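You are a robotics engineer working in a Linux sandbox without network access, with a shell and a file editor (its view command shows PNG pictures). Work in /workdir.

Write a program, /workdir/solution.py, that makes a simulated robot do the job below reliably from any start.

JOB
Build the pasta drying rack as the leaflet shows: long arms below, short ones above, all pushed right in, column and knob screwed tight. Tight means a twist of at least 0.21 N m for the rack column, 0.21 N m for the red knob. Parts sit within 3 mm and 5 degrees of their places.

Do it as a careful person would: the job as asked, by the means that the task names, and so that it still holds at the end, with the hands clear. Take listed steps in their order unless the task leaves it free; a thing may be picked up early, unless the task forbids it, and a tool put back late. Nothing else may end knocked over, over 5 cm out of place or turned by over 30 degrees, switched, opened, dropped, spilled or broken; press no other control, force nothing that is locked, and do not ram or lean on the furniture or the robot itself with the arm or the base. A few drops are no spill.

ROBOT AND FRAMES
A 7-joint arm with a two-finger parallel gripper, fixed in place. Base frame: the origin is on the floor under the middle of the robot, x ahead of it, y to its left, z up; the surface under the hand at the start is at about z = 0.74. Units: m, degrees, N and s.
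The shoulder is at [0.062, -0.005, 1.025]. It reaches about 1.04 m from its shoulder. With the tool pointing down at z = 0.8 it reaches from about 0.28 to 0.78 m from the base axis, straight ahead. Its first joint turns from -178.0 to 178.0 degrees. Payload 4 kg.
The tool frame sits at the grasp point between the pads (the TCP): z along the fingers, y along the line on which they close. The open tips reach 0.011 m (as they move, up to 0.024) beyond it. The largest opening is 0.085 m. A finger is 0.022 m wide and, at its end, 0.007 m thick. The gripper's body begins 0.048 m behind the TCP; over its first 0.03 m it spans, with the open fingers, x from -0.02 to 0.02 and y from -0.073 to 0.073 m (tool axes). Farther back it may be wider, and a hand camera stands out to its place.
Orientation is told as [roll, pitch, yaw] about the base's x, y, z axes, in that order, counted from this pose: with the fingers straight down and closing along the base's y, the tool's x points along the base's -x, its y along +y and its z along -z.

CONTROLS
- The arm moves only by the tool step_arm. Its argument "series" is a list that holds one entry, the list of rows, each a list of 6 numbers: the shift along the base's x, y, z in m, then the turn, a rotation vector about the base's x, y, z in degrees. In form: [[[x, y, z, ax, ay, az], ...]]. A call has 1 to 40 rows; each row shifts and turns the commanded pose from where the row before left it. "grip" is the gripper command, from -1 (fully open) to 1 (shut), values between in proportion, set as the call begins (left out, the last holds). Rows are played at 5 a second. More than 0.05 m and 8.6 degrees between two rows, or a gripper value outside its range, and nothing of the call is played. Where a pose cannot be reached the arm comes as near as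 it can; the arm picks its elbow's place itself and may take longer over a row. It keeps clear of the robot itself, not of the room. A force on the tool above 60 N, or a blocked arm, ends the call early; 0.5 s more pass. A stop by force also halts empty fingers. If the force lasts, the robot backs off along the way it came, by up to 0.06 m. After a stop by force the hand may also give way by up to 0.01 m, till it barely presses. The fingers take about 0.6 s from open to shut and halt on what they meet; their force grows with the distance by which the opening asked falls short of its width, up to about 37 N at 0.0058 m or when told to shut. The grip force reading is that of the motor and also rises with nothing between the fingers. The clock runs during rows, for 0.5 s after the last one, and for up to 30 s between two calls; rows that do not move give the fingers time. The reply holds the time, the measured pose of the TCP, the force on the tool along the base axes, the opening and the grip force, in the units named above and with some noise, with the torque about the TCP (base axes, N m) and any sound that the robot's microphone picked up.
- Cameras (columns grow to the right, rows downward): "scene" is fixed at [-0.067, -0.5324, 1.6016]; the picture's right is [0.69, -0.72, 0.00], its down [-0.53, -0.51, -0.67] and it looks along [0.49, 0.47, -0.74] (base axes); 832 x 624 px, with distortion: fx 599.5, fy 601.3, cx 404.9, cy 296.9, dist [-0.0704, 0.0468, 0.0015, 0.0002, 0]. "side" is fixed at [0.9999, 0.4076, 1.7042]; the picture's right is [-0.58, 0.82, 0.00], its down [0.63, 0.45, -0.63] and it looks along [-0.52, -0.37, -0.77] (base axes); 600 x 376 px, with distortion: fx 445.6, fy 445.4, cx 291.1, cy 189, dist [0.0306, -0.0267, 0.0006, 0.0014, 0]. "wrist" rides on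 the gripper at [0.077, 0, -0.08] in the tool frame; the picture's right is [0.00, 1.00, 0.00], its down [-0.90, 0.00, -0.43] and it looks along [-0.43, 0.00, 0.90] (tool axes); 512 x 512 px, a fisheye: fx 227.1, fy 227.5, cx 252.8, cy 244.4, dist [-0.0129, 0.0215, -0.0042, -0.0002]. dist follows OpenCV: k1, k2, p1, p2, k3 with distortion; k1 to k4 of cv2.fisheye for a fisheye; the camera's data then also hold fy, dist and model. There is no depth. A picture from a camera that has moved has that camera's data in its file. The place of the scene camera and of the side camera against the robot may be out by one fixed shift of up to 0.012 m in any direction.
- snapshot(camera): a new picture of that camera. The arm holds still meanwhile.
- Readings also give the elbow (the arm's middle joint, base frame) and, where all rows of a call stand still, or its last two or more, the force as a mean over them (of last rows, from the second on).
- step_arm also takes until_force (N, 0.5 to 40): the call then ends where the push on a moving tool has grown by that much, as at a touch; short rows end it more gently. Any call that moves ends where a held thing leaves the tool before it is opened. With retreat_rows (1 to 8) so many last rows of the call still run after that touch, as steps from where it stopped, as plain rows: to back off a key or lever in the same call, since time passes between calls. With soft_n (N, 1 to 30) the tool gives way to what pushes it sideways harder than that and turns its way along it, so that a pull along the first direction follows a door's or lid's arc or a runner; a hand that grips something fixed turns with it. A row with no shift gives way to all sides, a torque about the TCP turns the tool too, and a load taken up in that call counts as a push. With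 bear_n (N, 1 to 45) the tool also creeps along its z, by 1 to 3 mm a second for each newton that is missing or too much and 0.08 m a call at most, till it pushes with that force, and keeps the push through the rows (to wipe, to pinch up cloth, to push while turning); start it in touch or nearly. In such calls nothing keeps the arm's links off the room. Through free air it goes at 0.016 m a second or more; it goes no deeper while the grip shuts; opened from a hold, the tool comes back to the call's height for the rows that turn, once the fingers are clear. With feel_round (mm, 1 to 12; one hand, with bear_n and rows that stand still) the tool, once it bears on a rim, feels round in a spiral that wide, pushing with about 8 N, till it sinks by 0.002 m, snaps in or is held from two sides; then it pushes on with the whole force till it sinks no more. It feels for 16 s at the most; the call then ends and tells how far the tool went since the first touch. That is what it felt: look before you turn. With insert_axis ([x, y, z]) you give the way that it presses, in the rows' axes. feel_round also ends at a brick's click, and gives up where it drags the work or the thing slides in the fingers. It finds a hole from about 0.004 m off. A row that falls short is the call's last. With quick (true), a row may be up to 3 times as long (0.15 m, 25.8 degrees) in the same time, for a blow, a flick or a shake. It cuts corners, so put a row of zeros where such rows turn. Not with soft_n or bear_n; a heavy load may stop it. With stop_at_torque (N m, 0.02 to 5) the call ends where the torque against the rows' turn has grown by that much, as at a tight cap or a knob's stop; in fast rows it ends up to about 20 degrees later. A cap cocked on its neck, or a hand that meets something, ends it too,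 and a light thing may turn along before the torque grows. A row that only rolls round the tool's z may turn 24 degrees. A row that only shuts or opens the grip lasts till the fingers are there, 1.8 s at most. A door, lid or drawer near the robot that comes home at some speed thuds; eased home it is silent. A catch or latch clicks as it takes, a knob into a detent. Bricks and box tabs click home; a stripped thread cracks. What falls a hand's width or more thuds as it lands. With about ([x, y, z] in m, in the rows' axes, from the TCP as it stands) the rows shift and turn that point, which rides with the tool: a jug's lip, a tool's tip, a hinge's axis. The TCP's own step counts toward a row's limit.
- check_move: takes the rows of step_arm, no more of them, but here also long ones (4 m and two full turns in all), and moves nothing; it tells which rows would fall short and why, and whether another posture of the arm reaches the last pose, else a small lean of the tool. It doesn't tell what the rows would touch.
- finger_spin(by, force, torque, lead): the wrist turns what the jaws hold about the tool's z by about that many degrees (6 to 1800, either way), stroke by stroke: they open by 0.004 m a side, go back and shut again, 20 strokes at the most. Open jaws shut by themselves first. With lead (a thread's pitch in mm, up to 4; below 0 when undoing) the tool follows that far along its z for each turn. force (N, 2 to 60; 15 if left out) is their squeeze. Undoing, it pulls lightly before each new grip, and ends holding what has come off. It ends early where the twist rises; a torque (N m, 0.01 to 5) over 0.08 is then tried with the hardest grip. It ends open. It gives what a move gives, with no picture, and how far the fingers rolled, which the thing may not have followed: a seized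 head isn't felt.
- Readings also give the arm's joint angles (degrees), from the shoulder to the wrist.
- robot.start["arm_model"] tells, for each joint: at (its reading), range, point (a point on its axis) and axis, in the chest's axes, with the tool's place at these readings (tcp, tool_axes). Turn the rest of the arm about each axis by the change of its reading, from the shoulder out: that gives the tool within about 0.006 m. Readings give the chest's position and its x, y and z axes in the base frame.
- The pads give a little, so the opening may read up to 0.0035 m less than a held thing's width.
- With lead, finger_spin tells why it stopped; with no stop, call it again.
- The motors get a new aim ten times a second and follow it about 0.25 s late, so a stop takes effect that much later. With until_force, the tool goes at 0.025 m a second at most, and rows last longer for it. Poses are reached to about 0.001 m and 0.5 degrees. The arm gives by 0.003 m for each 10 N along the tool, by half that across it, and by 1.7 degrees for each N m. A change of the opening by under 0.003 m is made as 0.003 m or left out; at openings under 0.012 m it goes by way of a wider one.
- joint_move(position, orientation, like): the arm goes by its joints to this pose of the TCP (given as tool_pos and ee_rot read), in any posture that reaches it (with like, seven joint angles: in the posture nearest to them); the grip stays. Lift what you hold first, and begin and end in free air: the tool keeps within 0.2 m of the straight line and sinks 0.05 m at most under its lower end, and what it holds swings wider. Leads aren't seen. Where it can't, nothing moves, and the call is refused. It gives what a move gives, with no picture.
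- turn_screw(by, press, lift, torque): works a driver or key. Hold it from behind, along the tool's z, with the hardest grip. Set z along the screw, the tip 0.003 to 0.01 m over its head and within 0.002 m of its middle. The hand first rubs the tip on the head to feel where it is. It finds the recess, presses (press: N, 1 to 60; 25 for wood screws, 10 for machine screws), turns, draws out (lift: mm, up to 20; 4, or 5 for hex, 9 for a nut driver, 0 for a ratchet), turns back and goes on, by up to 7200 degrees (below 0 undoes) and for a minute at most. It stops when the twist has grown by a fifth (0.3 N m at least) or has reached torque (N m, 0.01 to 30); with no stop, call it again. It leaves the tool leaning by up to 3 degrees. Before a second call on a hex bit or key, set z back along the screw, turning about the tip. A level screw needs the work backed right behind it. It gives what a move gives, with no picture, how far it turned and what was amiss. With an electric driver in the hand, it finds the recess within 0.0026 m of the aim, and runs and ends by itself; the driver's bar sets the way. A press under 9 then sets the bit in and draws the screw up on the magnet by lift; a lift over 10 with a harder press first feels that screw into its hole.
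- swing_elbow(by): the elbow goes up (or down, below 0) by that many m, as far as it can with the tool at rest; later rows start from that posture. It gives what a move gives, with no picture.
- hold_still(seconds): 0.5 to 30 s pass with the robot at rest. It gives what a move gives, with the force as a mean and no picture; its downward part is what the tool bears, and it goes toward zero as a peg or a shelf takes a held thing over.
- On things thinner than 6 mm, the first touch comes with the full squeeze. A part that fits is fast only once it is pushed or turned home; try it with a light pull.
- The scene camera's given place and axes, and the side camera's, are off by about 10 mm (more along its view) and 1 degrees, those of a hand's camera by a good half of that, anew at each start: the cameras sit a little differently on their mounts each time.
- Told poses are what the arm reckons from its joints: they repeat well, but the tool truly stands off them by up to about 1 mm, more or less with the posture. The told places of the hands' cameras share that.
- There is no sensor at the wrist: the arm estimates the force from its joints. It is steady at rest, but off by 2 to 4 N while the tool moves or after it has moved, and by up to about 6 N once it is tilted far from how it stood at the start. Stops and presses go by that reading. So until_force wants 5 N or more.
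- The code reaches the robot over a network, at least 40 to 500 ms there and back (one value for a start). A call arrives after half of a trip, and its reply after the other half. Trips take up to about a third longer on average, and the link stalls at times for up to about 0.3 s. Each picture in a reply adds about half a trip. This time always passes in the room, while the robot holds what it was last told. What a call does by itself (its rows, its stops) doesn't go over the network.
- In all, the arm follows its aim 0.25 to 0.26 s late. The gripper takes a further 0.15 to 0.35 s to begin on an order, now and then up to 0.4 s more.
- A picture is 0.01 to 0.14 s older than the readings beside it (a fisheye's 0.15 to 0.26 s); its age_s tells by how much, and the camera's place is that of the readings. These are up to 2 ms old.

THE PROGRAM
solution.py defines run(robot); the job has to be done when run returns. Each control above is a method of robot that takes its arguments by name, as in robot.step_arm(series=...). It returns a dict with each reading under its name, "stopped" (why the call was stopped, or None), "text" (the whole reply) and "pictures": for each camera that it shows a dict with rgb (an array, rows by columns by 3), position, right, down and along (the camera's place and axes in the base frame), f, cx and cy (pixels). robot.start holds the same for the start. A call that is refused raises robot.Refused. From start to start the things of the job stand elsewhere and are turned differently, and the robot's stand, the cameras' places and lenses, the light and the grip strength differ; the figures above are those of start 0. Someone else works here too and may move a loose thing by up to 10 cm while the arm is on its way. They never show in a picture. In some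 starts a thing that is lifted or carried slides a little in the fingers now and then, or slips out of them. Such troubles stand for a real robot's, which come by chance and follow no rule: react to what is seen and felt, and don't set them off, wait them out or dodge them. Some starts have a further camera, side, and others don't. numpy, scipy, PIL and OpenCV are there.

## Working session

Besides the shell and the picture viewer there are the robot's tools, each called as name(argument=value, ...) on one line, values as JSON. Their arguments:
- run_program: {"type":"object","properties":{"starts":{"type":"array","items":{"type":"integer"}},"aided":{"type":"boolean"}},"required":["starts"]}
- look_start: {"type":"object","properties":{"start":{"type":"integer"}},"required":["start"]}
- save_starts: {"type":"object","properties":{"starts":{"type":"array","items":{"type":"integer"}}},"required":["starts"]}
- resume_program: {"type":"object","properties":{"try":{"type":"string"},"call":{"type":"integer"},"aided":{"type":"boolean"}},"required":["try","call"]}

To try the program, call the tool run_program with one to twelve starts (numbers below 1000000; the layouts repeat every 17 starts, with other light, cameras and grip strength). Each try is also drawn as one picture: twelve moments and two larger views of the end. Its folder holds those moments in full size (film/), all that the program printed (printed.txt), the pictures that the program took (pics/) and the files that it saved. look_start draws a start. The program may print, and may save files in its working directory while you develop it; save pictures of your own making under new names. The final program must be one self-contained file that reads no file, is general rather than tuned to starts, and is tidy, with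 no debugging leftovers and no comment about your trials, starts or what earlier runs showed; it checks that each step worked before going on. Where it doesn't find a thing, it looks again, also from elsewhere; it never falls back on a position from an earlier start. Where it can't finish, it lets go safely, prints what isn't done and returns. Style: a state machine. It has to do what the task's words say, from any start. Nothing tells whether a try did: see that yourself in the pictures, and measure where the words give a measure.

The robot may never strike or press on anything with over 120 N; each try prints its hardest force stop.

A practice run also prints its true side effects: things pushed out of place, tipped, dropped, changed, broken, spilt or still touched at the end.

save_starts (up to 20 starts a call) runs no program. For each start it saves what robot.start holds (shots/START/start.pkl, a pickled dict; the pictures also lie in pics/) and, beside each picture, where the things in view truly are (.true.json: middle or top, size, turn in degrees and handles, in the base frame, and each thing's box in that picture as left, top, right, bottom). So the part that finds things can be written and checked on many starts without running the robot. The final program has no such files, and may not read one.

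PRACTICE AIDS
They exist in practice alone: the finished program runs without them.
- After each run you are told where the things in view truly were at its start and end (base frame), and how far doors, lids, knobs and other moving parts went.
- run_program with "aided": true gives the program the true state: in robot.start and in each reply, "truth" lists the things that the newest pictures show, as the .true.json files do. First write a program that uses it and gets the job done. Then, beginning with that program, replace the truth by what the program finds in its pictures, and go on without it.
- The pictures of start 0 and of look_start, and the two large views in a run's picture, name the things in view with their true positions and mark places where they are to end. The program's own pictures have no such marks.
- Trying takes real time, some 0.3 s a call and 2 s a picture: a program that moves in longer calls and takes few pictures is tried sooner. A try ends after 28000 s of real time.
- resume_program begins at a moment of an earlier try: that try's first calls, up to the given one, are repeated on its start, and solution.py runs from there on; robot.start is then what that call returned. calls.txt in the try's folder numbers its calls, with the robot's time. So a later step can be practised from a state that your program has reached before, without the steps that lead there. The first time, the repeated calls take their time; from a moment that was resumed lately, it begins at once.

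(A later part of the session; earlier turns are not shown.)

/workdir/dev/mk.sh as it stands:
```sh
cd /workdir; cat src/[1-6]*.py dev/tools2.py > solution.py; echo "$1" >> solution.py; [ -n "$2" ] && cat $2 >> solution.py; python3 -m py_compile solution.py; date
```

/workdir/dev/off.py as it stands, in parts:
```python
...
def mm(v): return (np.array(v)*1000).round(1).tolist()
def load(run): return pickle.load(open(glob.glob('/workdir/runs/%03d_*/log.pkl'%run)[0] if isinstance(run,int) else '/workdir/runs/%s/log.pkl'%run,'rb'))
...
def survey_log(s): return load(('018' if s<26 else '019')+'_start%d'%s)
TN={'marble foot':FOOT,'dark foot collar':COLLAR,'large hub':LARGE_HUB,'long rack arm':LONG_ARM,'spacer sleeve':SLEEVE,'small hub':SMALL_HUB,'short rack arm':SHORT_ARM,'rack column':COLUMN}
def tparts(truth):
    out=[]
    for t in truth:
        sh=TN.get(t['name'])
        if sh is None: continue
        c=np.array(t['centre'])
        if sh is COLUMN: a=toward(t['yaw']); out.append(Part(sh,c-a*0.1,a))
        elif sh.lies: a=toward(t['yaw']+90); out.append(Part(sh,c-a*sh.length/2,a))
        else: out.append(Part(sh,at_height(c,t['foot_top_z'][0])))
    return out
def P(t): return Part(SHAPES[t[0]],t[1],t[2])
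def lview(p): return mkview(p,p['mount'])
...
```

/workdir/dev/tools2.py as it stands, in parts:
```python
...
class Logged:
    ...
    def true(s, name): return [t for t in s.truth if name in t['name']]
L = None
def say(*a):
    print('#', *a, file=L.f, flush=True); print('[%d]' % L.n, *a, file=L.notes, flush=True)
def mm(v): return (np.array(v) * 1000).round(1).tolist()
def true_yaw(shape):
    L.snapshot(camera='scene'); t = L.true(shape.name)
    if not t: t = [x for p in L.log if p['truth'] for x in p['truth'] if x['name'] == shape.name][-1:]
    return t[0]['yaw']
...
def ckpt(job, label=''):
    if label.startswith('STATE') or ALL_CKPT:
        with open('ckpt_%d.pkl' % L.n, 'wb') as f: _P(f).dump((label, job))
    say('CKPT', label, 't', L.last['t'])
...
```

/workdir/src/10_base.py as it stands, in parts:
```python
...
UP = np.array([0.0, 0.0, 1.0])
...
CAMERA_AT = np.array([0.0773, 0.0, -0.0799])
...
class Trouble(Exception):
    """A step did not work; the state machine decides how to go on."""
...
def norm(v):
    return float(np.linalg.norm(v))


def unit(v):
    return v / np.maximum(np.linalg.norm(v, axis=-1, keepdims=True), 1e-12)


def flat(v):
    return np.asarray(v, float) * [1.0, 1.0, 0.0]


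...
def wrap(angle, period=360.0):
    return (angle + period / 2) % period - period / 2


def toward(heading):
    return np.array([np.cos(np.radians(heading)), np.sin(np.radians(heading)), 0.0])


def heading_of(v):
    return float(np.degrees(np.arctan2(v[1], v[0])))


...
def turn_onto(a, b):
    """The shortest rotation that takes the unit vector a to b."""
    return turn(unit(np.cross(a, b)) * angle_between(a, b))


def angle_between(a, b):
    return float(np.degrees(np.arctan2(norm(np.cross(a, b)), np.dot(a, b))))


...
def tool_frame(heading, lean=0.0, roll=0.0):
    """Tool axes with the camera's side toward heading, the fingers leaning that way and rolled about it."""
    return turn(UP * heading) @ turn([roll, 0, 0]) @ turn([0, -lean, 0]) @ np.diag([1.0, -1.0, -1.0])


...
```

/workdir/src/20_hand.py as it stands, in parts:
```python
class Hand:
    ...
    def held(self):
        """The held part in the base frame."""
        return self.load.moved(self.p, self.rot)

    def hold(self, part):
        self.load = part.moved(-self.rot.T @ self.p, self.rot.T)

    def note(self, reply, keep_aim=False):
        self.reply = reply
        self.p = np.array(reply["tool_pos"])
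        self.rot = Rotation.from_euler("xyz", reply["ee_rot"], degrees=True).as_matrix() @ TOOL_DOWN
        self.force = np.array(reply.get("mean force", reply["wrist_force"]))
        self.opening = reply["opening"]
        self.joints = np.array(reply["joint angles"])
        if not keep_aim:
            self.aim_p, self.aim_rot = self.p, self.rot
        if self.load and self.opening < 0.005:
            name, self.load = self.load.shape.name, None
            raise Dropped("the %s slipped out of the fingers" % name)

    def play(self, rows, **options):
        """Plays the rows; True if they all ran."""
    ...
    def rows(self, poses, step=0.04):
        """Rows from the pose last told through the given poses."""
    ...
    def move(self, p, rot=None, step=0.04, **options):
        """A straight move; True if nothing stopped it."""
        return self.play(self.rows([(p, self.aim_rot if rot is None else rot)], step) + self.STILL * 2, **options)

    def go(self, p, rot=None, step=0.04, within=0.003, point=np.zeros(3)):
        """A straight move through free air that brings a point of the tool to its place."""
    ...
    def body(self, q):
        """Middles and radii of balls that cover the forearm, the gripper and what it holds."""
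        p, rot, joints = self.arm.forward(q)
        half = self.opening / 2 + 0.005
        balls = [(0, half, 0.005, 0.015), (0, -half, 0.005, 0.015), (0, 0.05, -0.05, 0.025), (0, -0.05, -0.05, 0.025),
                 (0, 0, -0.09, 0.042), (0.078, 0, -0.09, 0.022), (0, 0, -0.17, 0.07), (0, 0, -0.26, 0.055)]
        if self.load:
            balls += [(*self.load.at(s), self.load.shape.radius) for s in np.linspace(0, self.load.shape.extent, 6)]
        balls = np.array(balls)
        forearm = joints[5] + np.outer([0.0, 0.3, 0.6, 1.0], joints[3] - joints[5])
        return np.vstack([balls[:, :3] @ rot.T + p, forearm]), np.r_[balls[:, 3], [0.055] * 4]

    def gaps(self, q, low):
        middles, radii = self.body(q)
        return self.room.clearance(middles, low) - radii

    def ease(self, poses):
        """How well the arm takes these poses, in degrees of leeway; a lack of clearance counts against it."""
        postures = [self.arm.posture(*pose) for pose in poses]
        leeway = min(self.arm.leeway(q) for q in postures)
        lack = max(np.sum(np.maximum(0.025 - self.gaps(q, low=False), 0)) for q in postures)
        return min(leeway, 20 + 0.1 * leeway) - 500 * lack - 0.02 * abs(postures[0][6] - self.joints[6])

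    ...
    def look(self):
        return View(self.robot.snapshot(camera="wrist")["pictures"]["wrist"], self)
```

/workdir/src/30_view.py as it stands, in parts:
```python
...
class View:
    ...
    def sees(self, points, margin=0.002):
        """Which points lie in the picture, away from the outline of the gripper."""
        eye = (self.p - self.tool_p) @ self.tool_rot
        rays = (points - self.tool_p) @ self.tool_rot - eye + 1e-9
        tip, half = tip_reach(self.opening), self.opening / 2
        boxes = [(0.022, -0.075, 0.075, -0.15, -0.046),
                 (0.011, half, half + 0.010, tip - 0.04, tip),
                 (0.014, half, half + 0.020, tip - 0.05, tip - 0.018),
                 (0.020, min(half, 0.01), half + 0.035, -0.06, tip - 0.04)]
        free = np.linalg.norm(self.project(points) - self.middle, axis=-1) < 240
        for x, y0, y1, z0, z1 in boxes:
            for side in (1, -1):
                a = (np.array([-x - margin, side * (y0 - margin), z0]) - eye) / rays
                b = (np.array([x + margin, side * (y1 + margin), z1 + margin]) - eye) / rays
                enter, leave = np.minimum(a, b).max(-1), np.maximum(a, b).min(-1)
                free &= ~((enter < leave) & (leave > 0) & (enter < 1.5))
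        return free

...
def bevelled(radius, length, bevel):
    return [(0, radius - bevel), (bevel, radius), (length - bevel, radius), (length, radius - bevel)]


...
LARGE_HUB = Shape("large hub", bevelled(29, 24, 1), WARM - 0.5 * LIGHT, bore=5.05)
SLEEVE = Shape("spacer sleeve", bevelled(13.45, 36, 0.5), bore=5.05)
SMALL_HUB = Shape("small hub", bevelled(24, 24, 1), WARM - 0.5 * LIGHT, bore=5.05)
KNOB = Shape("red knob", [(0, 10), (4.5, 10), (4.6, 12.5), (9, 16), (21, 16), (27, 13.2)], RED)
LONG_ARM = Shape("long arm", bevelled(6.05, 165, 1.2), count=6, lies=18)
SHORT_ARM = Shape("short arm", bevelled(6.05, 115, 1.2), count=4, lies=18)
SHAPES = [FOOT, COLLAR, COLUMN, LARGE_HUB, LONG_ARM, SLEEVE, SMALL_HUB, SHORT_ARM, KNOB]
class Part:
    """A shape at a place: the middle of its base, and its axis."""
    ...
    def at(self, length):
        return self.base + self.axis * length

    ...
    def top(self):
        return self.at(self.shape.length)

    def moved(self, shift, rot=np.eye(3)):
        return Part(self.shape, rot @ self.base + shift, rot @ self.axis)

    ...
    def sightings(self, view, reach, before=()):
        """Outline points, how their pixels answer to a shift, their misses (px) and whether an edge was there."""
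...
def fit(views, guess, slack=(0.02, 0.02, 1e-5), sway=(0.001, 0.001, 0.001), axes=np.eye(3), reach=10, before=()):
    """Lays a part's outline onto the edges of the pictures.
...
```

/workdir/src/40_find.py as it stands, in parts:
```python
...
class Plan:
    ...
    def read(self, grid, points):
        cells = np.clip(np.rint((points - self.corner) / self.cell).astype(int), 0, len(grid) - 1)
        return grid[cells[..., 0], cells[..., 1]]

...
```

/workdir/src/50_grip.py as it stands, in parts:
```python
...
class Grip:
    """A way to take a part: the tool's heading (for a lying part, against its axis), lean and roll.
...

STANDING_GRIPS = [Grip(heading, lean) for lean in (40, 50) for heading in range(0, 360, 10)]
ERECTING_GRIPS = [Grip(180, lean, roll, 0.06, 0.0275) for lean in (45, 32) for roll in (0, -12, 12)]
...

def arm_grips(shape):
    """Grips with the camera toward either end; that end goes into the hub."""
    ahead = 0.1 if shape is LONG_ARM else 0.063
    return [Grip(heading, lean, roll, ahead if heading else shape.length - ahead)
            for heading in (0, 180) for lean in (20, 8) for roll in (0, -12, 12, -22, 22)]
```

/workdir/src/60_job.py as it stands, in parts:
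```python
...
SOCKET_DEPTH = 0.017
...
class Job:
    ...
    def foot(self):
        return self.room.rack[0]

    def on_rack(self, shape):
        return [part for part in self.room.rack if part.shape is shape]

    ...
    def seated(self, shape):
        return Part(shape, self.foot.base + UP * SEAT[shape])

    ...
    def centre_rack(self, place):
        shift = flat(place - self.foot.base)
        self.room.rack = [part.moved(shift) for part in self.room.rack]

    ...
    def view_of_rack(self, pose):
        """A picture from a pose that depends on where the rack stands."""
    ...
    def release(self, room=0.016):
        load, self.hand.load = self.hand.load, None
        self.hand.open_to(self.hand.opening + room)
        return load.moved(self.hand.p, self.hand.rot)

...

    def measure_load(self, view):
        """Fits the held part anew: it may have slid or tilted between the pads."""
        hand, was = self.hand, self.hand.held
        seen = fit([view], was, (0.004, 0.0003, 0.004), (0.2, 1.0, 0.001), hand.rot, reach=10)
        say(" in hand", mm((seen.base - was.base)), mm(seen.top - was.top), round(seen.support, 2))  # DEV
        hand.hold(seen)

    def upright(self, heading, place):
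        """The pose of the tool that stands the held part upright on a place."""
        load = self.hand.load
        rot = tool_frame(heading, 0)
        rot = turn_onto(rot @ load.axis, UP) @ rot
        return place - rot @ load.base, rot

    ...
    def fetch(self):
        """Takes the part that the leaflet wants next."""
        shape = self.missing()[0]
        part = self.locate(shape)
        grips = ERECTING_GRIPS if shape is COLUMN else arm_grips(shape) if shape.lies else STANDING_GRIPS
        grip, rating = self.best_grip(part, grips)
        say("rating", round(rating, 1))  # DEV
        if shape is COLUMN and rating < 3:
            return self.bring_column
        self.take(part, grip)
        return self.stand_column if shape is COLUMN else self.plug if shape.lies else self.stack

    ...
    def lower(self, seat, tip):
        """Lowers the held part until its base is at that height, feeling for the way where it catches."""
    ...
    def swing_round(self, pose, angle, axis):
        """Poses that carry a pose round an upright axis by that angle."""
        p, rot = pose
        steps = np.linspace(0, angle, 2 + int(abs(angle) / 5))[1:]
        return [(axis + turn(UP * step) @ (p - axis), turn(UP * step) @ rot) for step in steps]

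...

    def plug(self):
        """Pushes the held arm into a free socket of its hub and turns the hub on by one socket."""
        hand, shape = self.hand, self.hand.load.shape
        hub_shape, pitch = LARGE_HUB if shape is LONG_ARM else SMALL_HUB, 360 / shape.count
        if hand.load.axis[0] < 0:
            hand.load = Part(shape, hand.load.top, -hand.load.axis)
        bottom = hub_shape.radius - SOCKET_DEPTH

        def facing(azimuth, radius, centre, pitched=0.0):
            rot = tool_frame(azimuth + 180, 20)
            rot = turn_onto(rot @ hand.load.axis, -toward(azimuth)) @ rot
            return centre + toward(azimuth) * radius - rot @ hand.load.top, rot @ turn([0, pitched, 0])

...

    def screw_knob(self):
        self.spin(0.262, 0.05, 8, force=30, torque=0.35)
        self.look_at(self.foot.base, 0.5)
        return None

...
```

View /tmp/a.png

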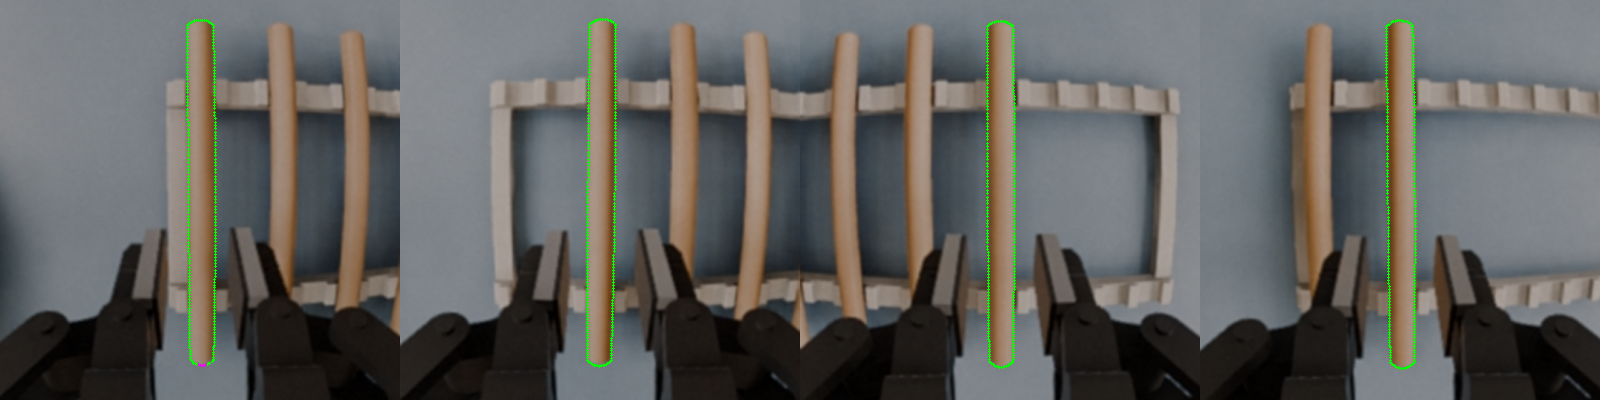

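```bash
cd /workdir && python3 - <<'E'
s=open('src/30_view.py').read()
s=s.replace("boxes = [(0.022, -0.075, 0.075, -0.15, -0.046),","boxes = [(0.017, -0.075, 0.075, -0.15, -0.052),")
open('src/30_view.py','w').write(s)
exec(open('/workdir/dev/off.py').read())
log=load('021_start7')
for p in log:
    if p['cam']=='wrist' and p['load'] and SHAPES[p['load'][0]] is LONG_ARM:
        v=lview(p);h=P(p['load']); t=min((t for t in p['truth'] if t['name']=='long rack arm'),key=lambda t:norm(t['centre']-h.centre))
        A=np.column_stack([h.axis,unit(np.cross(UP,h.axis)),np.cross(h.axis,unit(np.cross(UP,h.axis)))])
        s=fit([v],h,(0.004,0.001,0.003),(0.001,5,0.5),A,reach=24)
        pts,sl,ms,seen=h.sightings(v,10); u=(pts-h.base)@h.axis
        pts2,sl,ms2,seen2=s.sightings(v,2); u2=(pts2-s.base)@s.axis
        print(p['call'],'true',mm((t['centre']-h.centre)@A),t['foot_top_z'],'fit',mm((s.centre-h.centre)@A),'tilt %.1f'%np.degrees(s.axis@A[:,2]),'tip',mm((s.top-h.top)@A),'rear %d %.1f tip %.1f'%((u<0.0015).sum(),np.median(ms[u<0.0015]),np.median(ms[u>0.1635])),np.array([np.median(ms2[(u2>a)&(u2<a+0.02)&seen2]) for a in np.arange(0.084,0.15,0.02)]).round(1),round(s.support,2))
E
```

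```text
156 true [0.2, -0.1, -0.2] [0.866, 0.938] fit [0.4, 0.6, -1.5] tilt 1.0 tip [0.4, 0.3, -0.1] rear 5 7.3 tip -0.1 [-0.1 -0.1  0.   0.9] 0.65
159 true [0.3, -0.2, 0.2] [0.896, 0.909] fit [0.5, 0.6, -1.8] tilt -0.6 tip [0.5, 0.3, -2.7] rear 3 9.3 tip -1.1 [-0.1 -0.1 -0.  -0. ] 0.76
178 true [1.0, -0.0, -1.1] [0.865, 0.936] fit [-0.8, 0.3, -1.1] tilt -0.0 tip [-0.8, 0.2, -1.2] rear 5 8.5 tip -1.7 [-0.2 -0.1  0.1  0.8] 0.71
181 true [-0.1, 0.1, -1.4] [0.894, 0.908] fit [-0.5, 0.5, -1.3] tilt -0.8 tip [-0.5, 0.4, -2.4] rear 5 7.2 tip -2.0 [-0.1 -0.1  0.3  0.1] 0.75
200 true [2.9, -0.3, -2.1] [0.865, 0.935] fit [0.9, 0.8, -2.0] tilt -0.6 tip [0.9, 0.4, -2.9] rear 3 7.3 tip 0.9 [-0.2 -0.1 -0.1  1.6] 0.72
203 true [2.7, 0.2, -1.6] [0.894, 0.908] fit [1.3, 0.6, -2.3] tilt -1.1 tip [1.3, 0.1, -3.8] rear 3 10.2 tip -0.0 [-0.1 -0.1 -0.  -0.1] 0.68
210 true [3.3, -0.6, -1.7] [0.865, 0.937] fit [1.5, 0.5, -1.7] tilt -0.5 tip [1.5, 0.2, -2.5] rear 3 10.0 tip 1.0 [-0.2 -0.  -0.2  0.8] 0.69
213 true [3.1, -0.7, -0.8] [0.893, 0.908] fit [1.8, 0.5, -2.3] tilt -0.7 tip [1.8, -0.0, -3.3] rear 3 10.5 tip 0.7 [-0.1 -0.1 -0.1  0. ] 0.75
236 true [2.2, 0.0, -0.5] [0.865, 0.937] fit [1.0, 0.7, -1.4] tilt 0.5 tip [1.0, 0.2, -0.8] rear 1 11.2 tip 2.1 [-0.2 -0.1 -0.   0.5] 0.71
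239 true [2.5, -0.5, -0.1] [0.896, 0.908] fit [1.8, 0.6, -1.5] tilt -0.2 tip [1.8, 0.1, -1.7] rear 2 4.2 tip 2.1 [-0.1 -0.1  0.   0. ] 0.73
256 true [1.8, 0.0, -6.9] [0.873, 0.919] fit [0.8, 0.4, -3.5] tilt -2.8 tip [0.7, 0.5, -7.5] rear 5 8.5 tip 4.0 [-0.4 -0.6 -0.6  1.7] 0.52
259 true [1.5, -0.5, -6.8] [0.875, 0.915] fit [-1.8, 0.4, -4.7] tilt -7.8 tip [-2.6, 0.3, -15.8] rear 3 9.6 tip 5.1 [-0.4 -0.3 -0.2 -0.5] 0.67
276 true [2.1, 0.4, -2.4] [0.865, 0.935] fit [0.3, 0.6, -1.8] tilt -1.0 tip [0.3, 0.3, -3.3] rear 3 8.5 tip -1.1 [-0.1 -0.1 -0.   0.8] 0.73
279 true [2.2, -0.0, -2.0] [0.893, 0.907] fit [1.2, 1.0, -2.0] tilt -1.0 tip [1.2, 0.6, -3.4] rear 2 -0.0 tip -0.1 [-0.1 -0.1 -0.2  0.1] 0.81
286 true [2.6, 0.2, -1.8] [0.865, 0.936] fit [0.5, 0.5, -1.6] tilt -0.4 tip [0.5, 0.3, -2.3] rear 3 9.0 tip -0.7 [-0.1 -0.1  0.1  0.1] 0.73
289 true [1.8, -0.1, -1.7] [0.893, 0.908] fit [1.1, 1.0, -1.8] tilt -1.0 tip [1.1, 0.8, -3.2] rear 2 -0.3 tip -0.0 [-0.1 -0.1 -0.1 -0. ] 0.79
313 true [1.5, -0.0, -1.4] [0.865, 0.938] fit [1.3, 0.7, -2.0] tilt -0.3 tip [1.3, 0.4, -2.5] rear 3 8.2 tip 0.7 [-0.1 -0.1 -0.1  0.3] 0.7
316 true [1.8, -0.4, -0.4] [0.895, 0.907] fit [2.1, 1.1, -0.9] tilt -0.9 tip [2.0, 0.6, -2.1] rear 3 0.2 tip 1.8 [-0.1 -0.2 -0.1  0. ] 0.78
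322 true [2.5, -0.0, -0.8] [0.865, 0.939] fit [1.5, 0.6, -1.1] tilt -0.3 tip [1.5, 0.1, -1.6] rear 3 11.0 tip 1.4 [-0.2 -0.1 -0.1  0.3] 0.7
325 true [2.5, 0.1, -0.6] [0.895, 0.908] fit [2.5, 0.9, -1.1] tilt -1.1 tip [2.4, 0.4, -2.6] rear 2 -0.2 tip 1.8 [-0.2 -0.2 -0.  -0. ] 0.78
347 true [2.6, -0.1, -0.7] [0.865, 0.938] fit [1.4, 0.8, -1.8] tilt -0.1 tip [1.4, 0.5, -1.9] rear 4 9.2 tip 1.5 [-0.1 -0.  -0.1  0.3] 0.69
350 true [2.5, -0.2, -1.4] [0.895, 0.908] fit [2.4, 0.6, -1.5] tilt -1.4 tip [2.4, 0.2, -3.4] rear 3 10.7 tip 0.9 [-0.2 -0.2 -0.1 -0. ] 0.78
355 true [2.5, 0.5, -1.4] [0.866, 0.939] fit [1.4, 0.7, -1.8] tilt 0.2 tip [1.4, 0.3, -1.4] rear 3 10.1 tip 2.1 [-0.1 -0.1 -0.1  0.2] 0.68
358 true [2.4, -0.2, -0.5] [0.896, 0.908] fit [2.2, 0.6, -1.1] tilt -1.0 tip [2.2, 0.2, -2.6] rear 5 -0.7 tip 1.3 [-0.1 -0.2 -0.1 -0.1] 0.82
```

```bash
cd /workdir && python3 - <<'E'
def edit(path):
    global s,cur
    cur=path; s=open(path).read()
def done(): open(cur,'w').write(s)
def rep(a,b,new):
    global s
    i=s.index(a); j=s.index(b,i) if b else len(s); s=s[:i]+new+s[j:]
def sub(old,new):
    global s
    assert s.count(old)==1,(old,s.count(old)); s=s.replace(old,new)
edit('src/20_hand.py')
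sub("if self.load and self.opening < 0.005:",'if self.load and (self.opening < 0.005 or "left the tool" in (reply["stopped"] or "")):')
sub('''        lack = max(np.sum(np.maximum(0.025 - self.gaps(q, low=False), 0)) for q in postures)
        return min(leeway, 20 + 0.1 * leeway) - 500''','''        if leeway < -8:
            return leeway - 1000
        lack = max(np.sum(np.maximum(0.025 - self.gaps(q, low=False)[:12], 0)) for q in postures)
        return min(4 * leeway, leeway, 20 + 0.1 * leeway) - 500''')
sub('''        return np.vstack([balls[:, :3] @ rot.T + p, forearm]), np.r_[balls[:, 3], [0.055] * 4]''','''        return np.vstack([forearm, balls[:, :3] @ rot.T + p]), np.r_[[0.055] * 4, balls[:, 3]]''')
done()
edit('src/30_view.py')
sub("bevelled(6.05, 165, 1.2)","bevelled(6, 165, 1.2)"); sub("bevelled(6.05, 115, 1.2)","bevelled(6, 115, 1.2)")
done()
edit('src/50_grip.py')
rep("STANDING_GRIPS = ","ERECTING_GRIPS",'')
sub("def arm_grips(shape):",'''def standing_grips(shape):
    """Grips from all sides; they lean far enough for the rod to pass the palm."""
    leans = (40, 50) if shape in (LARGE_HUB, SLEEVE) else (30, 45, 10, -15)
    return [Grip(heading, lean) for lean in leans for heading in range(0, 360, 10)]


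def arm_grips(shape):''')
done()
edit('src/60_job.py')
sub("else STANDING_GRIPS","else standing_grips(shape)")
rep("    def measure_load(","    def upright(",'''    def measure_load(self, view):
        """Fits the held part anew: it may have slid or tilted between the pads."""
        hand, was = self.hand, self.hand.held
        seen = fit([view], was, (0.004, 0.0007, 0.004), (0.3, 6.0, 0.3), hand.rot, reach=24)
        say(" in hand", mm((seen.base - was.base) @ hand.rot), mm((seen.top - was.top) @ hand.rot), round(angle_between(seen.axis, was.axis), 1), round(seen.support, 2), "err", err(was), err(seen))  # DEV
        if seen.support > 0.35:
            hand.hold(seen)

''')
rep("    def plug(","    def screw_knob(",'''    def facing(self, hub, azimuth, radius, aside=0.0):
        """The pose of the tool that points the held arm at a socket, with its tip that far from the hub's middle."""
        load = self.hand.load
        outward = unit(np.cross(toward(azimuth + 90), hub.axis))
        rot = tool_frame(azimuth + 180, 20)
        rot = turn_onto(rot @ load.axis, -outward) @ rot
        return hub.centre + outward * radius + toward(azimuth + 90) * aside - rot @ load.top, rot

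    def sighting(self, hub, azimuth):
        """The pose from which the camera looks at the hub's side, over the held arm."""
        rot = tool_frame(azimuth + 180, 42)
        return hub.centre + toward(azimuth) * 0.2 + UP * 0.07 - rot @ CAMERA_AT, rot

    def choose_station(self, hub, pitch):
        """The side of the rack at which the hand works best; for short arms it lies between two long ones."""
        below = self.on_rack(LONG_ARM) if hub.shape is SMALL_HUB else []
        sides = heading_of(below[0].axis) + np.arange(30, 360, 60) if below else range(0, 360, 10)
        return max(sides, key=lambda azimuth: self.hand.ease(
            [self.sighting(hub, azimuth)] + [self.facing(hub, azimuth + step, radius) for radius in (0.01, 0.05)
                                             for step in (-pitch / 2, 0, pitch / 2, pitch)]))

    def aim_at_socket(self, far, hub, azimuth):
        """Measures the hub, the socket and the held arm from close by, with the arm's tip clear of the column."""
        hand, placed = self.hand, self.on_rack(self.hand.load.shape)
        hand.go(*self.facing(hub, azimuth, hub.shape.radius + 0.028, aside=-0.024))
        near = hand.look()
        self.measure_load(near)
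        hub = fit([far, near], hub, (0.003, 0.003, 0.002), (2, 2, 0.001), reach=6, before=[hand.held] + placed)
        azimuth += wrap(true_yaw(hub.shape) - azimuth, 360 / hand.load.shape.count)
        say(" hub", mm(hub.centre - self.seated(hub.shape).centre), np.degrees(hub.axis[:2]).round(1), round(hub.support, 2), "azimuth", azimuth, "err", err(hub))  # DEV
        return hub, azimuth

    def insert(self, far, hub):
        """Pushes the held arm into the socket nearest to the station; after a miss it tries higher and lower."""
        hand, mouth = self.hand, hub.shape.radius
        azimuth = self.station + wrap(true_yaw(hub.shape) - self.station, 360 / hand.load.shape.count)
        for rise in (0.0, 0.002, -0.002, 0.004):
            hub, azimuth = self.aim_at_socket(far, hub, azimuth)
            aim = hub.moved(UP * rise)
            hand.go(*self.facing(aim, azimuth, mouth + 0.014))
            hand.go(*self.facing(aim, azimuth, mouth + 0.006), within=0.0006, point=hand.load.top)
            ckpt(self, "before socket")  # DEV
            inward = hand.held.axis
            hand.move(hand.aim_p + inward * (SOCKET_DEPTH + 0.010), step=0.004, until_force=7 if mouth > 0.025 else 6)
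            depth = mouth - norm(hand.held.top - hub.centre)
            say(" in", mm(depth), round(hand.force @ inward, 1), "rise", mm(rise), bool(hand.reply["stopped"]))  # DEV
            if depth > 0.007:
                return hub, azimuth
            hand.go(hand.aim_p - inward * 0.02)
        raise Trouble("the %s misses its socket" % hand.load.shape.name)

    def last_azimuth(self, shape):
        """Where the last arm of a hub is left: the long ones leave gaps over the loose parts near the rack."""
        offsets = [flat(part.centre - self.foot.base) for part in self.room.loose if shape is LONG_ARM]
        return max(self.station + np.arange(0, 60, 5), key=lambda azimuth: min(
            [60] + [abs(wrap(heading_of(offset) - azimuth, 60)) + 400 * (norm(offset) - 0.15) for offset in offsets]))

    def plug(self):
        """Pushes the held arm into a free socket of its hub and turns the hub on by one socket."""
        hand, shape = self.hand, self.hand.load.shape
        hub_shape, pitch = LARGE_HUB if shape is LONG_ARM else SMALL_HUB, 360 / shape.count
        if hand.load.axis[0] < 0:
            hand.load = Part(shape, hand.load.top, -hand.load.axis)
        placed = len(self.on_rack(shape))
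        if not placed:
            self.station = self.choose_station(self.seated(hub_shape), pitch)
        far = self.view_of_rack(lambda: self.sighting(self.seated(hub_shape), self.station))
        hub, azimuth = self.insert(far, self.seated(hub_shape))
        goal = self.station + pitch if placed < shape.count - 1 else self.last_azimuth(shape)
        angle = goal - azimuth + 2 * np.sign(goal - azimuth) if abs(goal - azimuth) > 2 else 0.0
        hand.play(hand.rows(self.swing_round((hand.aim_p, hand.aim_rot), angle, hub.centre)) + hand.STILL * 2)
        self.centre_rack(hub.centre)
        say(" swung", mm(hub_shape.radius - norm(hand.held.top - hub.centre)), round(hand.force @ hand.held.axis, 1))  # DEV
        hand.move(hand.aim_p + hand.held.axis * 0.012, step=0.002, until_force=7 if shape is LONG_ARM else 6)
        say(" pushed", mm(hub_shape.radius - norm(hand.held.top - hub.centre)), round(hand.force @ hand.held.axis, 1), bool(hand.reply["stopped"]))  # DEV
        hand.look()  # DEV
        self.release(0.012)
        self.room.rack = [part for part in self.room.rack if part.shape is not shape]
        spokes = [toward(goal + k * pitch) for k in range(placed + 1)]
        self.room.rack += [Part(shape, hub.centre + spoke * (hub_shape.radius - SOCKET_DEPTH), spoke) for spoke in spokes]
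        hand.go(hand.aim_p + UP * 0.035)
        hand.go(hand.aim_p + UP * 0.015 + toward(goal) * 0.11)
        view, home = hand.look(), self.on_rack(shape)[0]
        seen = fit([view], home, (0.004, 0.004, 0.004), (0.001, 3, 3), np.column_stack([home.axis, np.cross(UP, home.axis), UP]), reach=16, before=[hub])
        say(" arm out by", mm((seen.top - home.top) @ home.axis), "droop", mm(seen.top[2] - home.top[2]), "turn", round(wrap(heading_of(seen.axis) - goal), 1), round(seen.support, 2), "err", err(home))  # DEV
        return self.fetch

''')
done()
edit('dev/tools2.py')
sub("def true_yaw(shape):\n    L.snapshot(camera='scene'); t = L.true(shape.name)\n",'''TRUE_NAMES = {'collar': 'dark foot collar', 'column': 'rack column', 'long arm': 'long rack arm', 'short arm': 'short rack arm'}
def err(part):
    ts = [t for t in (L.truth or []) if t['name'] == TRUE_NAMES.get(part.shape.name, part.shape.name)]
    if not ts: return None
    c = part.at(part.shape.extent / 2); t = min(ts, key=lambda t: norm(t['centre'] - c)); d = np.array(t['centre']) - c
    if part.shape.count > 1:
        A = np.column_stack([part.axis, unit(np.cross(UP, part.axis)), UP])
        return mm(d @ A), round(min(t['tilt'], 180 - t['tilt']) - 90), mm(t['foot_top_z'][0] + 0.006 - part.top[2])
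    return mm(d), t['tilt']
def true_yaw(shape):
    t = L.true(shape.name)
''')
done()
E
sh dev/mk.sh "ALL_CKPT=True"
```

```text
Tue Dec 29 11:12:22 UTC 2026
```

run_program(starts=[1,2,3,4], aided=true)

```text
start 1: the program ran to its end; ended at 1095 s after 545 calls; force stops 0; side effects: none; picture: runs/022_start1/film.png
truly, at the start (base frame, m): marble foot middle [0.492, 0.412, 0.768], turned -80.0 degrees; dark foot collar middle [0.699, 0.102, 0.749], turned 42.0 degrees; large hub middle [0.533, 0.011, 0.752], turned -18.0 degrees; long rack arm middle [0.2, 0.678, 0.758], turned -79.0 degrees; long rack arm middle [0.208, 0.641, 0.758], turned -79.0 degrees; long rack arm middle [0.215, 0.604, 0.758], turned -79.0 degrees; long rack arm middle [0.223, 0.567, 0.758], turned -79.0 degrees; long rack arm middle [0.23, 0.529, 0.758], turned -79.0 degrees; long rack arm middle [0.238, 0.492, 0.758], turned -79.0 degrees; spacer sleeve middle [0.855, 0.289, 0.758], turned -39.0 degrees; small hub middle [0.645, 0.041, 0.752], turned -171.0 degrees; short rack arm middle [0.551, 0.216, 0.758], turned -16.0 degrees; short rack arm middle [0.588, 0.206, 0.758], turned -16.0 degrees; short rack arm middle [0.624, 0.195, 0.758], turned -16.0 degrees; short rack arm middle [0.661, 0.185, 0.758], turned -16.0 degrees; rack column middle [0.895, 0.144, 0.754], turned 87.0 degrees
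truly, at the end (base frame, m): marble foot middle [0.426, 0.295, 0.768], turned -83.0 degrees; dark foot collar middle [0.427, 0.295, 0.776], turned 76.0 degrees; large hub middle [0.426, 0.295, 0.902], turned -65.0 degrees; long rack arm middle [0.332, 0.307, 0.899], turned -97.0 degrees; long rack arm middle [0.372, 0.216, 0.899], turned -34.0 degrees; long rack arm middle [0.465, 0.208, 0.899], turned 24.0 degrees; long rack arm middle [0.521, 0.289, 0.9], turned -93.0 degrees; long rack arm middle [0.483, 0.371, 0.899], turned -37.0 degrees; long rack arm middle [0.386, 0.382, 0.899], turned -155.0 degrees; spacer sleeve middle [0.427, 0.295, 0.932], turned -64.0 degrees; small hub middle [0.427, 0.295, 0.962], turned 173.0 degrees; short rack arm middle [0.438, 0.364, 0.959], turned 170.0 degrees; short rack arm middle [0.493, 0.289, 0.96], turned 84.0 degrees; short rack arm middle [0.42, 0.229, 0.96], turned -5.0 degrees; short rack arm middle [0.361, 0.305, 0.96], turned -99.0 degrees; rack column middle [0.426, 0.295, 0.885], turned -8.0 degrees
Trouble: the fingers did not close on the column.
Trouble: the red knob does not go down.
Trouble: the foot is not in sight.
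Trouble: the red knob slipped out of the fingers.
Trouble: the red knob is not where it was seen.
Trouble: the red knob is not where it was seen.
t 1095.0 calls 545

start 2: the program ran to its end; ended at 579 s after 182 calls; force stops 0; side effects: none; picture: runs/022_start2/film.png
truly, at the start (base frame, m): marble foot middle [0.352, 0.279, 0.768], turned 44.0 degrees; dark foot collar middle [0.446, 0.428, 0.749], turned -55.0 degrees; large hub middle [0.534, 0.256, 0.752], turned 30.0 degrees; long rack arm middle [0.067, 0.606, 0.758], turned -40.0 degrees; long rack arm middle [0.097, 0.581, 0.758], turned -40.0 degrees; long rack arm middle [0.126, 0.557, 0.758], turned -40.0 degrees; long rack arm middle [0.155, 0.533, 0.758], turned -40.0 degrees; long rack arm middle [0.184, 0.508, 0.758], turned -40.0 degrees; long rack arm middle [0.213, 0.484, 0.758], turned -40.0 degrees; spacer sleeve middle [0.78, -0.035, 0.758], turned -63.0 degrees; small hub middle [0.607, -0.062, 0.752], turned 147.0 degrees; short rack arm middle [0.519, 0.116, 0.758], turned -33.0 degrees; short rack arm middle [0.551, 0.095, 0.758], turned -33.0 degrees; short rack arm middle [0.583, 0.074, 0.758], turned -33.0 degrees; short rack arm middle [0.614, 0.053, 0.758], turned -33.0 degrees; rack column middle [0.843, 0.142, 0.754], turned 80.0 degrees
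truly, at the end (base frame, m): marble foot middle [0.351, 0.281, 0.768], turned 41.0 degrees; dark foot collar middle [0.351, 0.282, 0.776], turned -61.0 degrees; large hub middle [0.351, 0.281, 0.902], turned 123.0 degrees; long rack arm middle [0.068, 0.606, 0.758], turned -40.0 degrees; long rack arm middle [0.097, 0.581, 0.758], turned -40.0 degrees; long rack arm middle [0.126, 0.557, 0.758], turned -40.0 degrees; long rack arm middle [0.155, 0.533, 0.758], turned -40.0 degrees; long rack arm middle [0.184, 0.508, 0.758], turned -40.0 degrees; long rack arm middle [0.451, 0.285, 0.896], turned -89.0 degrees; spacer sleeve middle [0.78, -0.035, 0.758], turned -63.0 degrees; small hub middle [0.607, -0.062, 0.752], turned 147.0 degrees; short rack arm middle [0.519, 0.116, 0.758], turned -33.0 degrees; short rack arm middle [0.551, 0.095, 0.758], turned -33.0 degrees; short rack arm middle [0.583, 0.074, 0.758], turned -33.0 degrees; short rack arm middle [0.614, 0.053, 0.758], turned -33.0 degrees; rack column middle [0.351, 0.281, 0.885], turned -25.0 degrees
Trouble: the fingers did not close on the column.
Trouble: the column slipped out of the fingers.
Trouble: a move did not arrive: out of reach.
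  File "solution.py", line 1384, in run
    else: job.run(getattr(job, label.split()[1]))
          ~~~~~~~^^^^^^^^^^^^^^^^^^^^^^^^^^^^^^^^
  File "solution.py", line 1295, in run
    state = state()
  File "solution.py", line 1246, in plug
    hand, shape = self.hand, self.hand.load.shape
                             ^^^^^^^^^^^^^^^^^^^^
AttributeError: 'NoneType' object has no attribute 'shape'

t 579.0 calls 182

start 3: the program ran to its end; ended at 1235 s after 578 calls; force stops 3, the hardest at 91 N; side effects: pt knob is still touched; picture: runs/022_start3/film.png
truly, at the start (base frame, m): marble foot middle [0.397, 0.038, 0.768], turned -58.0 degrees; dark foot collar middle [0.596, -0.253, 0.749], turned -145.0 degrees; large hub middle [0.472, -0.208, 0.752], turned -26.0 degrees; long rack arm middle [0.316, 0.438, 0.758], turned -90.0 degrees; long rack arm middle [0.316, 0.4, 0.758], turned -90.0 degrees; long rack arm middle [0.316, 0.362, 0.758], turned -90.0 degrees; long rack arm middle [0.316, 0.324, 0.758], turned -90.0 degrees; long rack arm middle [0.316, 0.286, 0.758], turned -90.0 degrees; long rack arm middle [0.316, 0.248, 0.758], turned -90.0 degrees; spacer sleeve middle [0.359, -0.171, 0.758], turned -140.0 degrees; small hub middle [0.297, -0.434, 0.752], turned 3.0 degrees; short rack arm middle [0.293, -0.247, 0.758], turned -71.0 degrees; short rack arm middle [0.305, -0.283, 0.758], turned -71.0 degrees; short rack arm middle [0.317, -0.319, 0.758], turned -71.0 degrees; short rack arm middle [0.33, -0.355, 0.758], turned -71.0 degrees; rack column middle [0.626, -0.453, 0.754], turned -46.0 degrees
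truly, at the end (base frame, m): marble foot middle [0.534, -0.08, 0.768], turned -38.0 degrees; dark foot collar middle [0.534, -0.08, 0.776], turned -106.0 degrees; large hub middle [0.534, -0.079, 0.902], turned 14.0 degrees; long rack arm middle [0.599, -0.149, 0.9], turned 43.0 degrees; long rack arm middle [0.626, -0.055, 0.9], turned -75.0 degrees; long rack arm middle [0.56, 0.012, 0.9], turned -16.0 degrees; long rack arm middle [0.467, -0.013, 0.9], turned 45.0 degrees; long rack arm middle [0.442, -0.1, 0.9], turned 101.0 degrees; long rack arm middle [0.506, -0.171, 0.899], turned 161.0 degrees; spacer sleeve middle [0.535, -0.079, 0.932], turned -158.0 degrees; small hub middle [0.534, -0.08, 0.962], turned 134.0 degrees; short rack arm middle [0.487, -0.127, 0.96], turned -46.0 degrees; short rack arm middle [0.488, -0.032, 0.96], turned -136.0 degrees; short rack arm middle [0.583, -0.035, 0.96], turned -47.0 degrees; short rack arm middle [0.58, -0.128, 0.96], turned -136.0 degrees; rack column middle [0.534, -0.08, 0.885], turned 116.0 degrees
Trouble: the long arm is not where it was seen.
Trouble: the fingers did not close on the long arm.
Trouble: a move was stopped: stopped in row 18: the arm was blocked (hand on something outside); the commanded pose is now the measured one.
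Trouble: a move was stopped: stopped in row 3: the arm was blocked (hand on something outside); the commanded pose is now the measured one.
Trouble: a move did not arrive: stopped in row 2: the arm was blocked (hand on something outside); the commanded pose is now the measured one.
Trouble: a move was stopped: stopped in row 18: the arm was blocked; the commanded pose is now the measured one.
Trouble: the long arm is not where it was seen.
Trouble: the fingers did not close on the long arm.
Trouble: the spacer sleeve is not where it was seen.
Trouble: the short arm slipped out of the fingers.
Trouble: the short arm is not where it was seen.
Trouble: the short arm is not where it was seen.
Trouble: the red knob does not go down.
Trouble: the foot is not in sight.
Trouble: a move was stopped: stopped in row 8: the force on the tool passed its limit at 91 N (the readings are from after the stop); the commanded pose is now the measured one.
Trouble: a move was stopped: stopped in row 3: the force on the tool passed its limit at 74 N (the readings are from after the stop); the commanded pose is now the measured one.
Trouble: a move was stopped: stopped in row 3: the force on the tool passed its limit at 79 N (the readings are from after the stop); the commanded pose is now the measured one.
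t 1235.1 calls 578

start 4: the program ran to its end; ended at 643 s after 275 calls; force stops 0; side effects: none; picture: runs/022_start4/film.png
truly, at the start (base frame, m): marble foot middle [0.325, 0.34, 0.768], turned 35.0 degrees; dark foot collar middle [0.523, 0.303, 0.749], turned 49.0 degrees; large hub middle [0.717, -0.021, 0.752], turned -29.0 degrees; long rack arm middle [0.065, 0.612, 0.758], turned -44.0 degrees; long rack arm middle [0.093, 0.586, 0.758], turned -44.0 degrees; long rack arm middle [0.12, 0.56, 0.758], turned -44.0 degrees; long rack arm middle [0.148, 0.533, 0.758], turned -44.0 degrees; long rack arm middle [0.175, 0.507, 0.758], turned -44.0 degrees; long rack arm middle [0.202, 0.481, 0.758], turned -44.0 degrees; spacer sleeve middle [0.703, 0.093, 0.758], turned -31.0 degrees; small hub middle [0.471, 0.226, 0.752], turned 1.0 degrees; short rack arm middle [0.577, 0.102, 0.758], turned -68.0 degrees; short rack arm middle [0.591, 0.067, 0.758], turned -68.0 degrees; short rack arm middle [0.606, 0.032, 0.758], turned -68.0 degrees; short rack arm middle [0.62, -0.003, 0.758], turned -68.0 degrees; rack column middle [0.778, 0.133, 0.754], turned -62.0 degrees
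truly, at the end (base frame, m): marble foot middle [0.325, 0.34, 0.768], turned 35.0 degrees; dark foot collar middle [0.325, 0.341, 0.776], turned 78.0 degrees; large hub middle [0.717, -0.021, 0.752], turned -29.0 degrees; long rack arm middle [0.065, 0.612, 0.758], turned -44.0 degrees; long rack arm middle [0.093, 0.586, 0.758], turned -44.0 degrees; long rack arm middle [0.12, 0.56, 0.758], turned -44.0 degrees; long rack arm middle [0.148, 0.533, 0.758], turned -44.0 degrees; long rack arm middle [0.175, 0.507, 0.758], turned -44.0 degrees; long rack arm middle [0.202, 0.481, 0.758], turned -44.0 degrees; spacer sleeve middle [0.703, 0.093, 0.758], turned -31.0 degrees; small hub middle [0.471, 0.226, 0.752], turned 1.0 degrees; short rack arm middle [0.577, 0.102, 0.758], turned -68.0 degrees; short rack arm middle [0.591, 0.067, 0.758], turned -68.0 degrees; short rack arm middle [0.606, 0.032, 0.758], turned -68.0 degrees; short rack arm middle [0.62, -0.003, 0.758], turned -68.0 degrees; rack column middle [0.979, -0.073, 0.754], turned -26.0 degrees
Trouble: the column slipped out of the fingers.
Trouble: the column is nowhere to be seen.
Trouble: the column is nowhere to be seen.
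Trouble: the column is nowhere to be seen.
Trouble: the column is nowhere to be seen.
t 642.3 calls 275
```

```bash
cd /workdir; cat > dev/n.sh <<'E'
#!/bin/sh
# notes of a run: n.sh RUN from to
grep -v "CKPT\|rating" /workdir/runs/$1/notes.txt | awk -v a=$2 -v b=$3 '/^\[/{n=substr($1,2)+0} n>=a && n<=b' | sed "s/np.float64//g; s/'heading': //; s/'lean': //; s/'roll': //; s/, 'length'.*//; s/, /,/g" | cut -c1-${4:-200}
E
cat > dev/t.sh <<'E'
#!/bin/sh
# trace of a run: t.sh RUN from to
awk -v a=$2 -v b=$3 '/^[0-9]/{n=$1+0} n>=a && n<=b' /workdir/runs/$1/trace.txt | grep -v CKPT | sed "s/step_arm //; s/'series': //; s/, /,/g; s/ T \[[^]]*\]//; s/; the commanded pose is now the measured one//; s/out of reach,approached as far as the arm can/OOR/; s/snapshot {'camera': 'wrist'}//; s/\.0,/,/g" | cut -c1-${4:-260}
E
chmod +x dev/*.sh; dev/n.sh 022_start1 25 545 | grep -v "^strokes" | tail -130 | grep -v " take \| seen \|gripped\| foot "
```

```text
[229]  in hand [1.2,-0.4,-1.5] [0.1,0.3,1.4] 1.1 0.9 err ([-0.8,0.0,0.3],0,0.3) ([-1.4,-0.0,-0.0],0,1.5)
[229]  hub [0.4,0.2,-0.2] [ 1.1 -1.6] 0.76 azimuth 184.0 err ([-1.0,-0.1,0.6],2)
[232]  in 17.2 -7.8 rise 0.0 True
[233]  swung 17.2 0.8
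[234]  pushed 18.0 0.2 True
[239]  arm out by -0.2 droop -1.7 turn 2.1 0.73 err ([-0.0,2.6,-1.4],-2,-4.4)
[250]  in hand [0.6,-0.3,-1.5] [-0.3,0.2,0.8] 0.9 0.89 err ([-1.0,0.5,0.2],0,0.2) ([-1.0,0.5,-0.2],0,1.0)
[250]  hub [-0.6,0.0,0.3] [ 2.2 -1. ] 0.74 azimuth 184.0 err ([-0.4,0.8,0.1],2)
[254]  in 17.6 -7.4 rise 0.0 False
[255]  swung 18.2 -1.1
[256]  pushed 17.9 -1.4 True
[262]  arm out by -0.7 droop -0.6 turn 2.6 0.8 err ([0.1,4.5,-1.9],-2,-4.9)
[280]  in hand [-0.2,-0.0,0.1] [0.0,0.4,-0.6] 0.3 0.92 err ([-0.1,-0.2,0.1],-1,-2.2) ([0.1,-0.0,-0.0],-1,-2.7)
[280]  hub [0.2,-0.1,-0.2] [0.9 0.2] 0.72 azimuth 184.0 err ([-0.7,0.9,0.6],0)
[285]  in 16.6 -2.6 rise 0.0 True
[286]  swung 16.6 -2.5
[287]  pushed 16.6 -2.2 True
[292]  arm out by 0.3 droop -1.0 turn -1.6 0.7 err ([0.2,-3.2,-1.4],-2,-4.4)
[302]  in hand [1.0,0.2,-1.3] [1.1,0.2,-1.2] 0.4 0.89 err ([-0.8,-0.0,0.2],0) ([-0.8,0.1,-1.5],0)
[308]  lowered [-0.1,-0.0,175.4] [-2.35 -1.38  3.35]
[311]  seated [-0.3,-0.2,-0.2] 0.79
[320]  in hand [1.3,0.0,0.3] [0.9,0.0,0.2] 0.9 0.63 err ([-0.2,-0.4,0.2],0) ([-1.3,-0.3,-0.2],0)
[326]  lowered [0.2,0.1,210.1] [-0.77  0.37  1.48]
[329]  seated [-0.2,0.3,0.1] 0.57
[342]  in hand [-0.5,0.1,0.9] [0.8,0.2,-2.7] 1.9 0.66 err ([0.7,-0.0,-0.1],0,-0.3) ([0.8,0.1,-1.0],0,-3.0)
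[342]  hub [-0.1,-0.2,-0.3] [0.5 0.3] 0.67 azimuth -152.0 err ([-0.0,-0.0,0.7],0)
[345]  in 0.6 -0.0 rise 0.0 True
[348]  in hand [0.1,0.2,0.2] [0.5,0.3,-1.0] 0.6 0.65 err ([0.0,-0.2,-1.1],-2,-2.4) ([-0.2,0.1,-1.5],-2,-3.5)
[348]  hub [0.7,0.4,-0.6] [0.5 0.2] 0.7 azimuth -152.0 err ([-0.8,0.4,1.0],0)
[354]  in 2.1 0.2 rise 2.0 True
[357]  in hand [0.2,0.0,0.4] [0.8,0.1,-1.4] 0.9 0.66 err ([0.2,0.7,-1.6],-2,-2.9) ([-0.2,0.8,-2.2],-2,-4.4)
[357]  hub [0.4,0.1,-0.5] [0.4 0.1] 0.67 azimuth -154.0 err ([-0.5,-0.3,0.9],0)
[363]  in 0.1 -2.3 rise -2.0 True
[366]  in hand [0.2,-0.4,-0.1] [0.2,-0.4,-0.2] 0.0 0.73 err ([-0.0,1.4,-1.9],-3,-4.6) ([-0.2,0.9,-2.1],-3,-4.8)
[366]  hub [0.8,0.2,-0.5] [ 0.4 -0. ] 0.65 azimuth -155.0 err ([-0.9,0.6,0.9],0)
[371]  in 11.2 -0.7 rise 4.0 True
[372]  swung 11.5 0.4
[373]  pushed 12.8 1.5 True
[378]  arm out by 3.6 droop 0.0 turn 1.9 0.64 err ([3.6,2.4,-4.1],-5,-9.1)
[391]  in hand [0.2,0.6,0.7] [0.8,0.8,-1.1] 0.9 0.87 err ([0.7,0.1,0.3],0,-1.5) ([0.3,0.7,-0.1],0,-2.8)
[391]  hub [-0.3,-0.1,0.1] [ 1.  -1.1] 0.66 azimuth -140.0 err ([-0.6,-0.2,1.3],2)
[394]  in 4.0 0.2 rise 0.0 True
[397]  in hand [-0.0,0.2,-0.0] [0.1,0.2,-0.4] 0.2 0.93 err ([-0.3,0.5,-0.4],-1,-2.2) ([-0.3,0.7,-0.6],-1,-2.6)
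[397]  hub [-0.2,-0.3,0.1] [ 1.6 -2.1] 0.68 azimuth -141.0 err ([-0.7,-0.0,1.3],3)
[403]  in 15.2 -0.6 rise 2.0 True
[404]  swung 15.0 0.5
[405]  pushed 16.7 0.5 True
[410]  arm out by 0.6 droop -0.2 turn 1.9 0.8 err ([0.9,0.9,-1.7],-3,-5.7)
[423]  in hand [0.2,0.5,0.5] [0.9,0.7,-1.4] 1.0 0.77 err ([-0.1,-0.1,0.3],0,-1.0) ([-0.4,0.5,-0.3],0,-2.7)
[423]  hub [-0.1,0.5,-0.1] [1.8 0.4] 0.66 azimuth -144.00000000000003 err ([-0.6,-0.5,1.4],3)
[426]  in 15.2 -0.4 rise 0.0 True
[427]  swung 15.8 2.4
[428]  pushed 16.3 1.8 True
[433]  arm out by 1.5 droop -0.3 turn 1.3 0.74 err ([0.6,1.3,-1.6],-2,-3.6)
[446]  in hand [0.6,0.5,-0.5] [0.5,0.7,-0.4] 0.2 0.82 err ([-0.3,0.1,0.1],0,0.0) ([-0.6,0.7,-0.5],0,-0.5)
[446]  hub [0.0,-0.0,-1.1] [-0.   0.5] 0.72 azimuth -142.0 err ([-0.6,0.5,1.4],0)
[449]  in 1.5 0.1 rise 0.0 True
[452]  in hand [-0.7,-0.2,1.3] [0.4,-0.1,-2.0] 1.7 0.77 err ([-0.7,0.5,-0.3],-1,-0.2) ([-0.4,0.3,-0.6],-1,-2.2)
[452]  hub [-0.1,-0.5,-0.9] [0.3 0.4] 0.7 azimuth -140.0 err ([-0.5,-0.1,1.3],0)
[457]  in 15.1 0.7 rise 2.0 True
[458]  swung 15.2 0.3
[459]  pushed 15.1 -0.4 True
[464]  arm out by 0.9 droop -0.9 turn -1.6 0.75 err ([1.6,-2.3,-0.7],-2,-2.7)
[465]    route 21 -14.9
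[472]    route 21 -14.9
[478]  in hand [0.6,0.5,0.4] [0.6,0.5,0.4] 0.0 0.91 err None None
[484]  lowered [-0.3,-0.4,241.3] [-0.2  2.2  1.4]
[485]  felt [-0.2,-0.1,240.7] [0.31 0.87 8.41]
[486]  lowered [0.1,-0.2,240.7] [-2.22 -5.45 15.79]
[487]  felt [0.8,1.3,240.8] [ 1.03 -0.08  7.41]
[488]  lowered [0.8,1.2,240.8] [-4.92 -6.22 16.17]
[489]  felt [1.1,0.2,240.3] [-0.39 -1.77  8.68]
[490]  lowered [1.1,0.1,240.2] [ 2.5   1.59 13.97]
[491]  felt [1.4,0.2,240.1] [2.36 0.75 8.44]
[492] TROUBLE the red knob does not go down
[498]    route 21 -14.9
[499] TROUBLE the red knob slipped out of the fingers
[502] look again [505.3,239.0,1083.4] []
[524]    route 21 -4.0
[526] look again [671.4,259.5,753.1] []
[526] TROUBLE the red knob is not where it was seen
[540]    route 21 -23.9
[543]    route 21 -30.1
[545] look again [593.4,383.7,753.1] [('red knob',[278.4,207.9,753.1])]
[545] TROUBLE the red knob is not where it was seen
```

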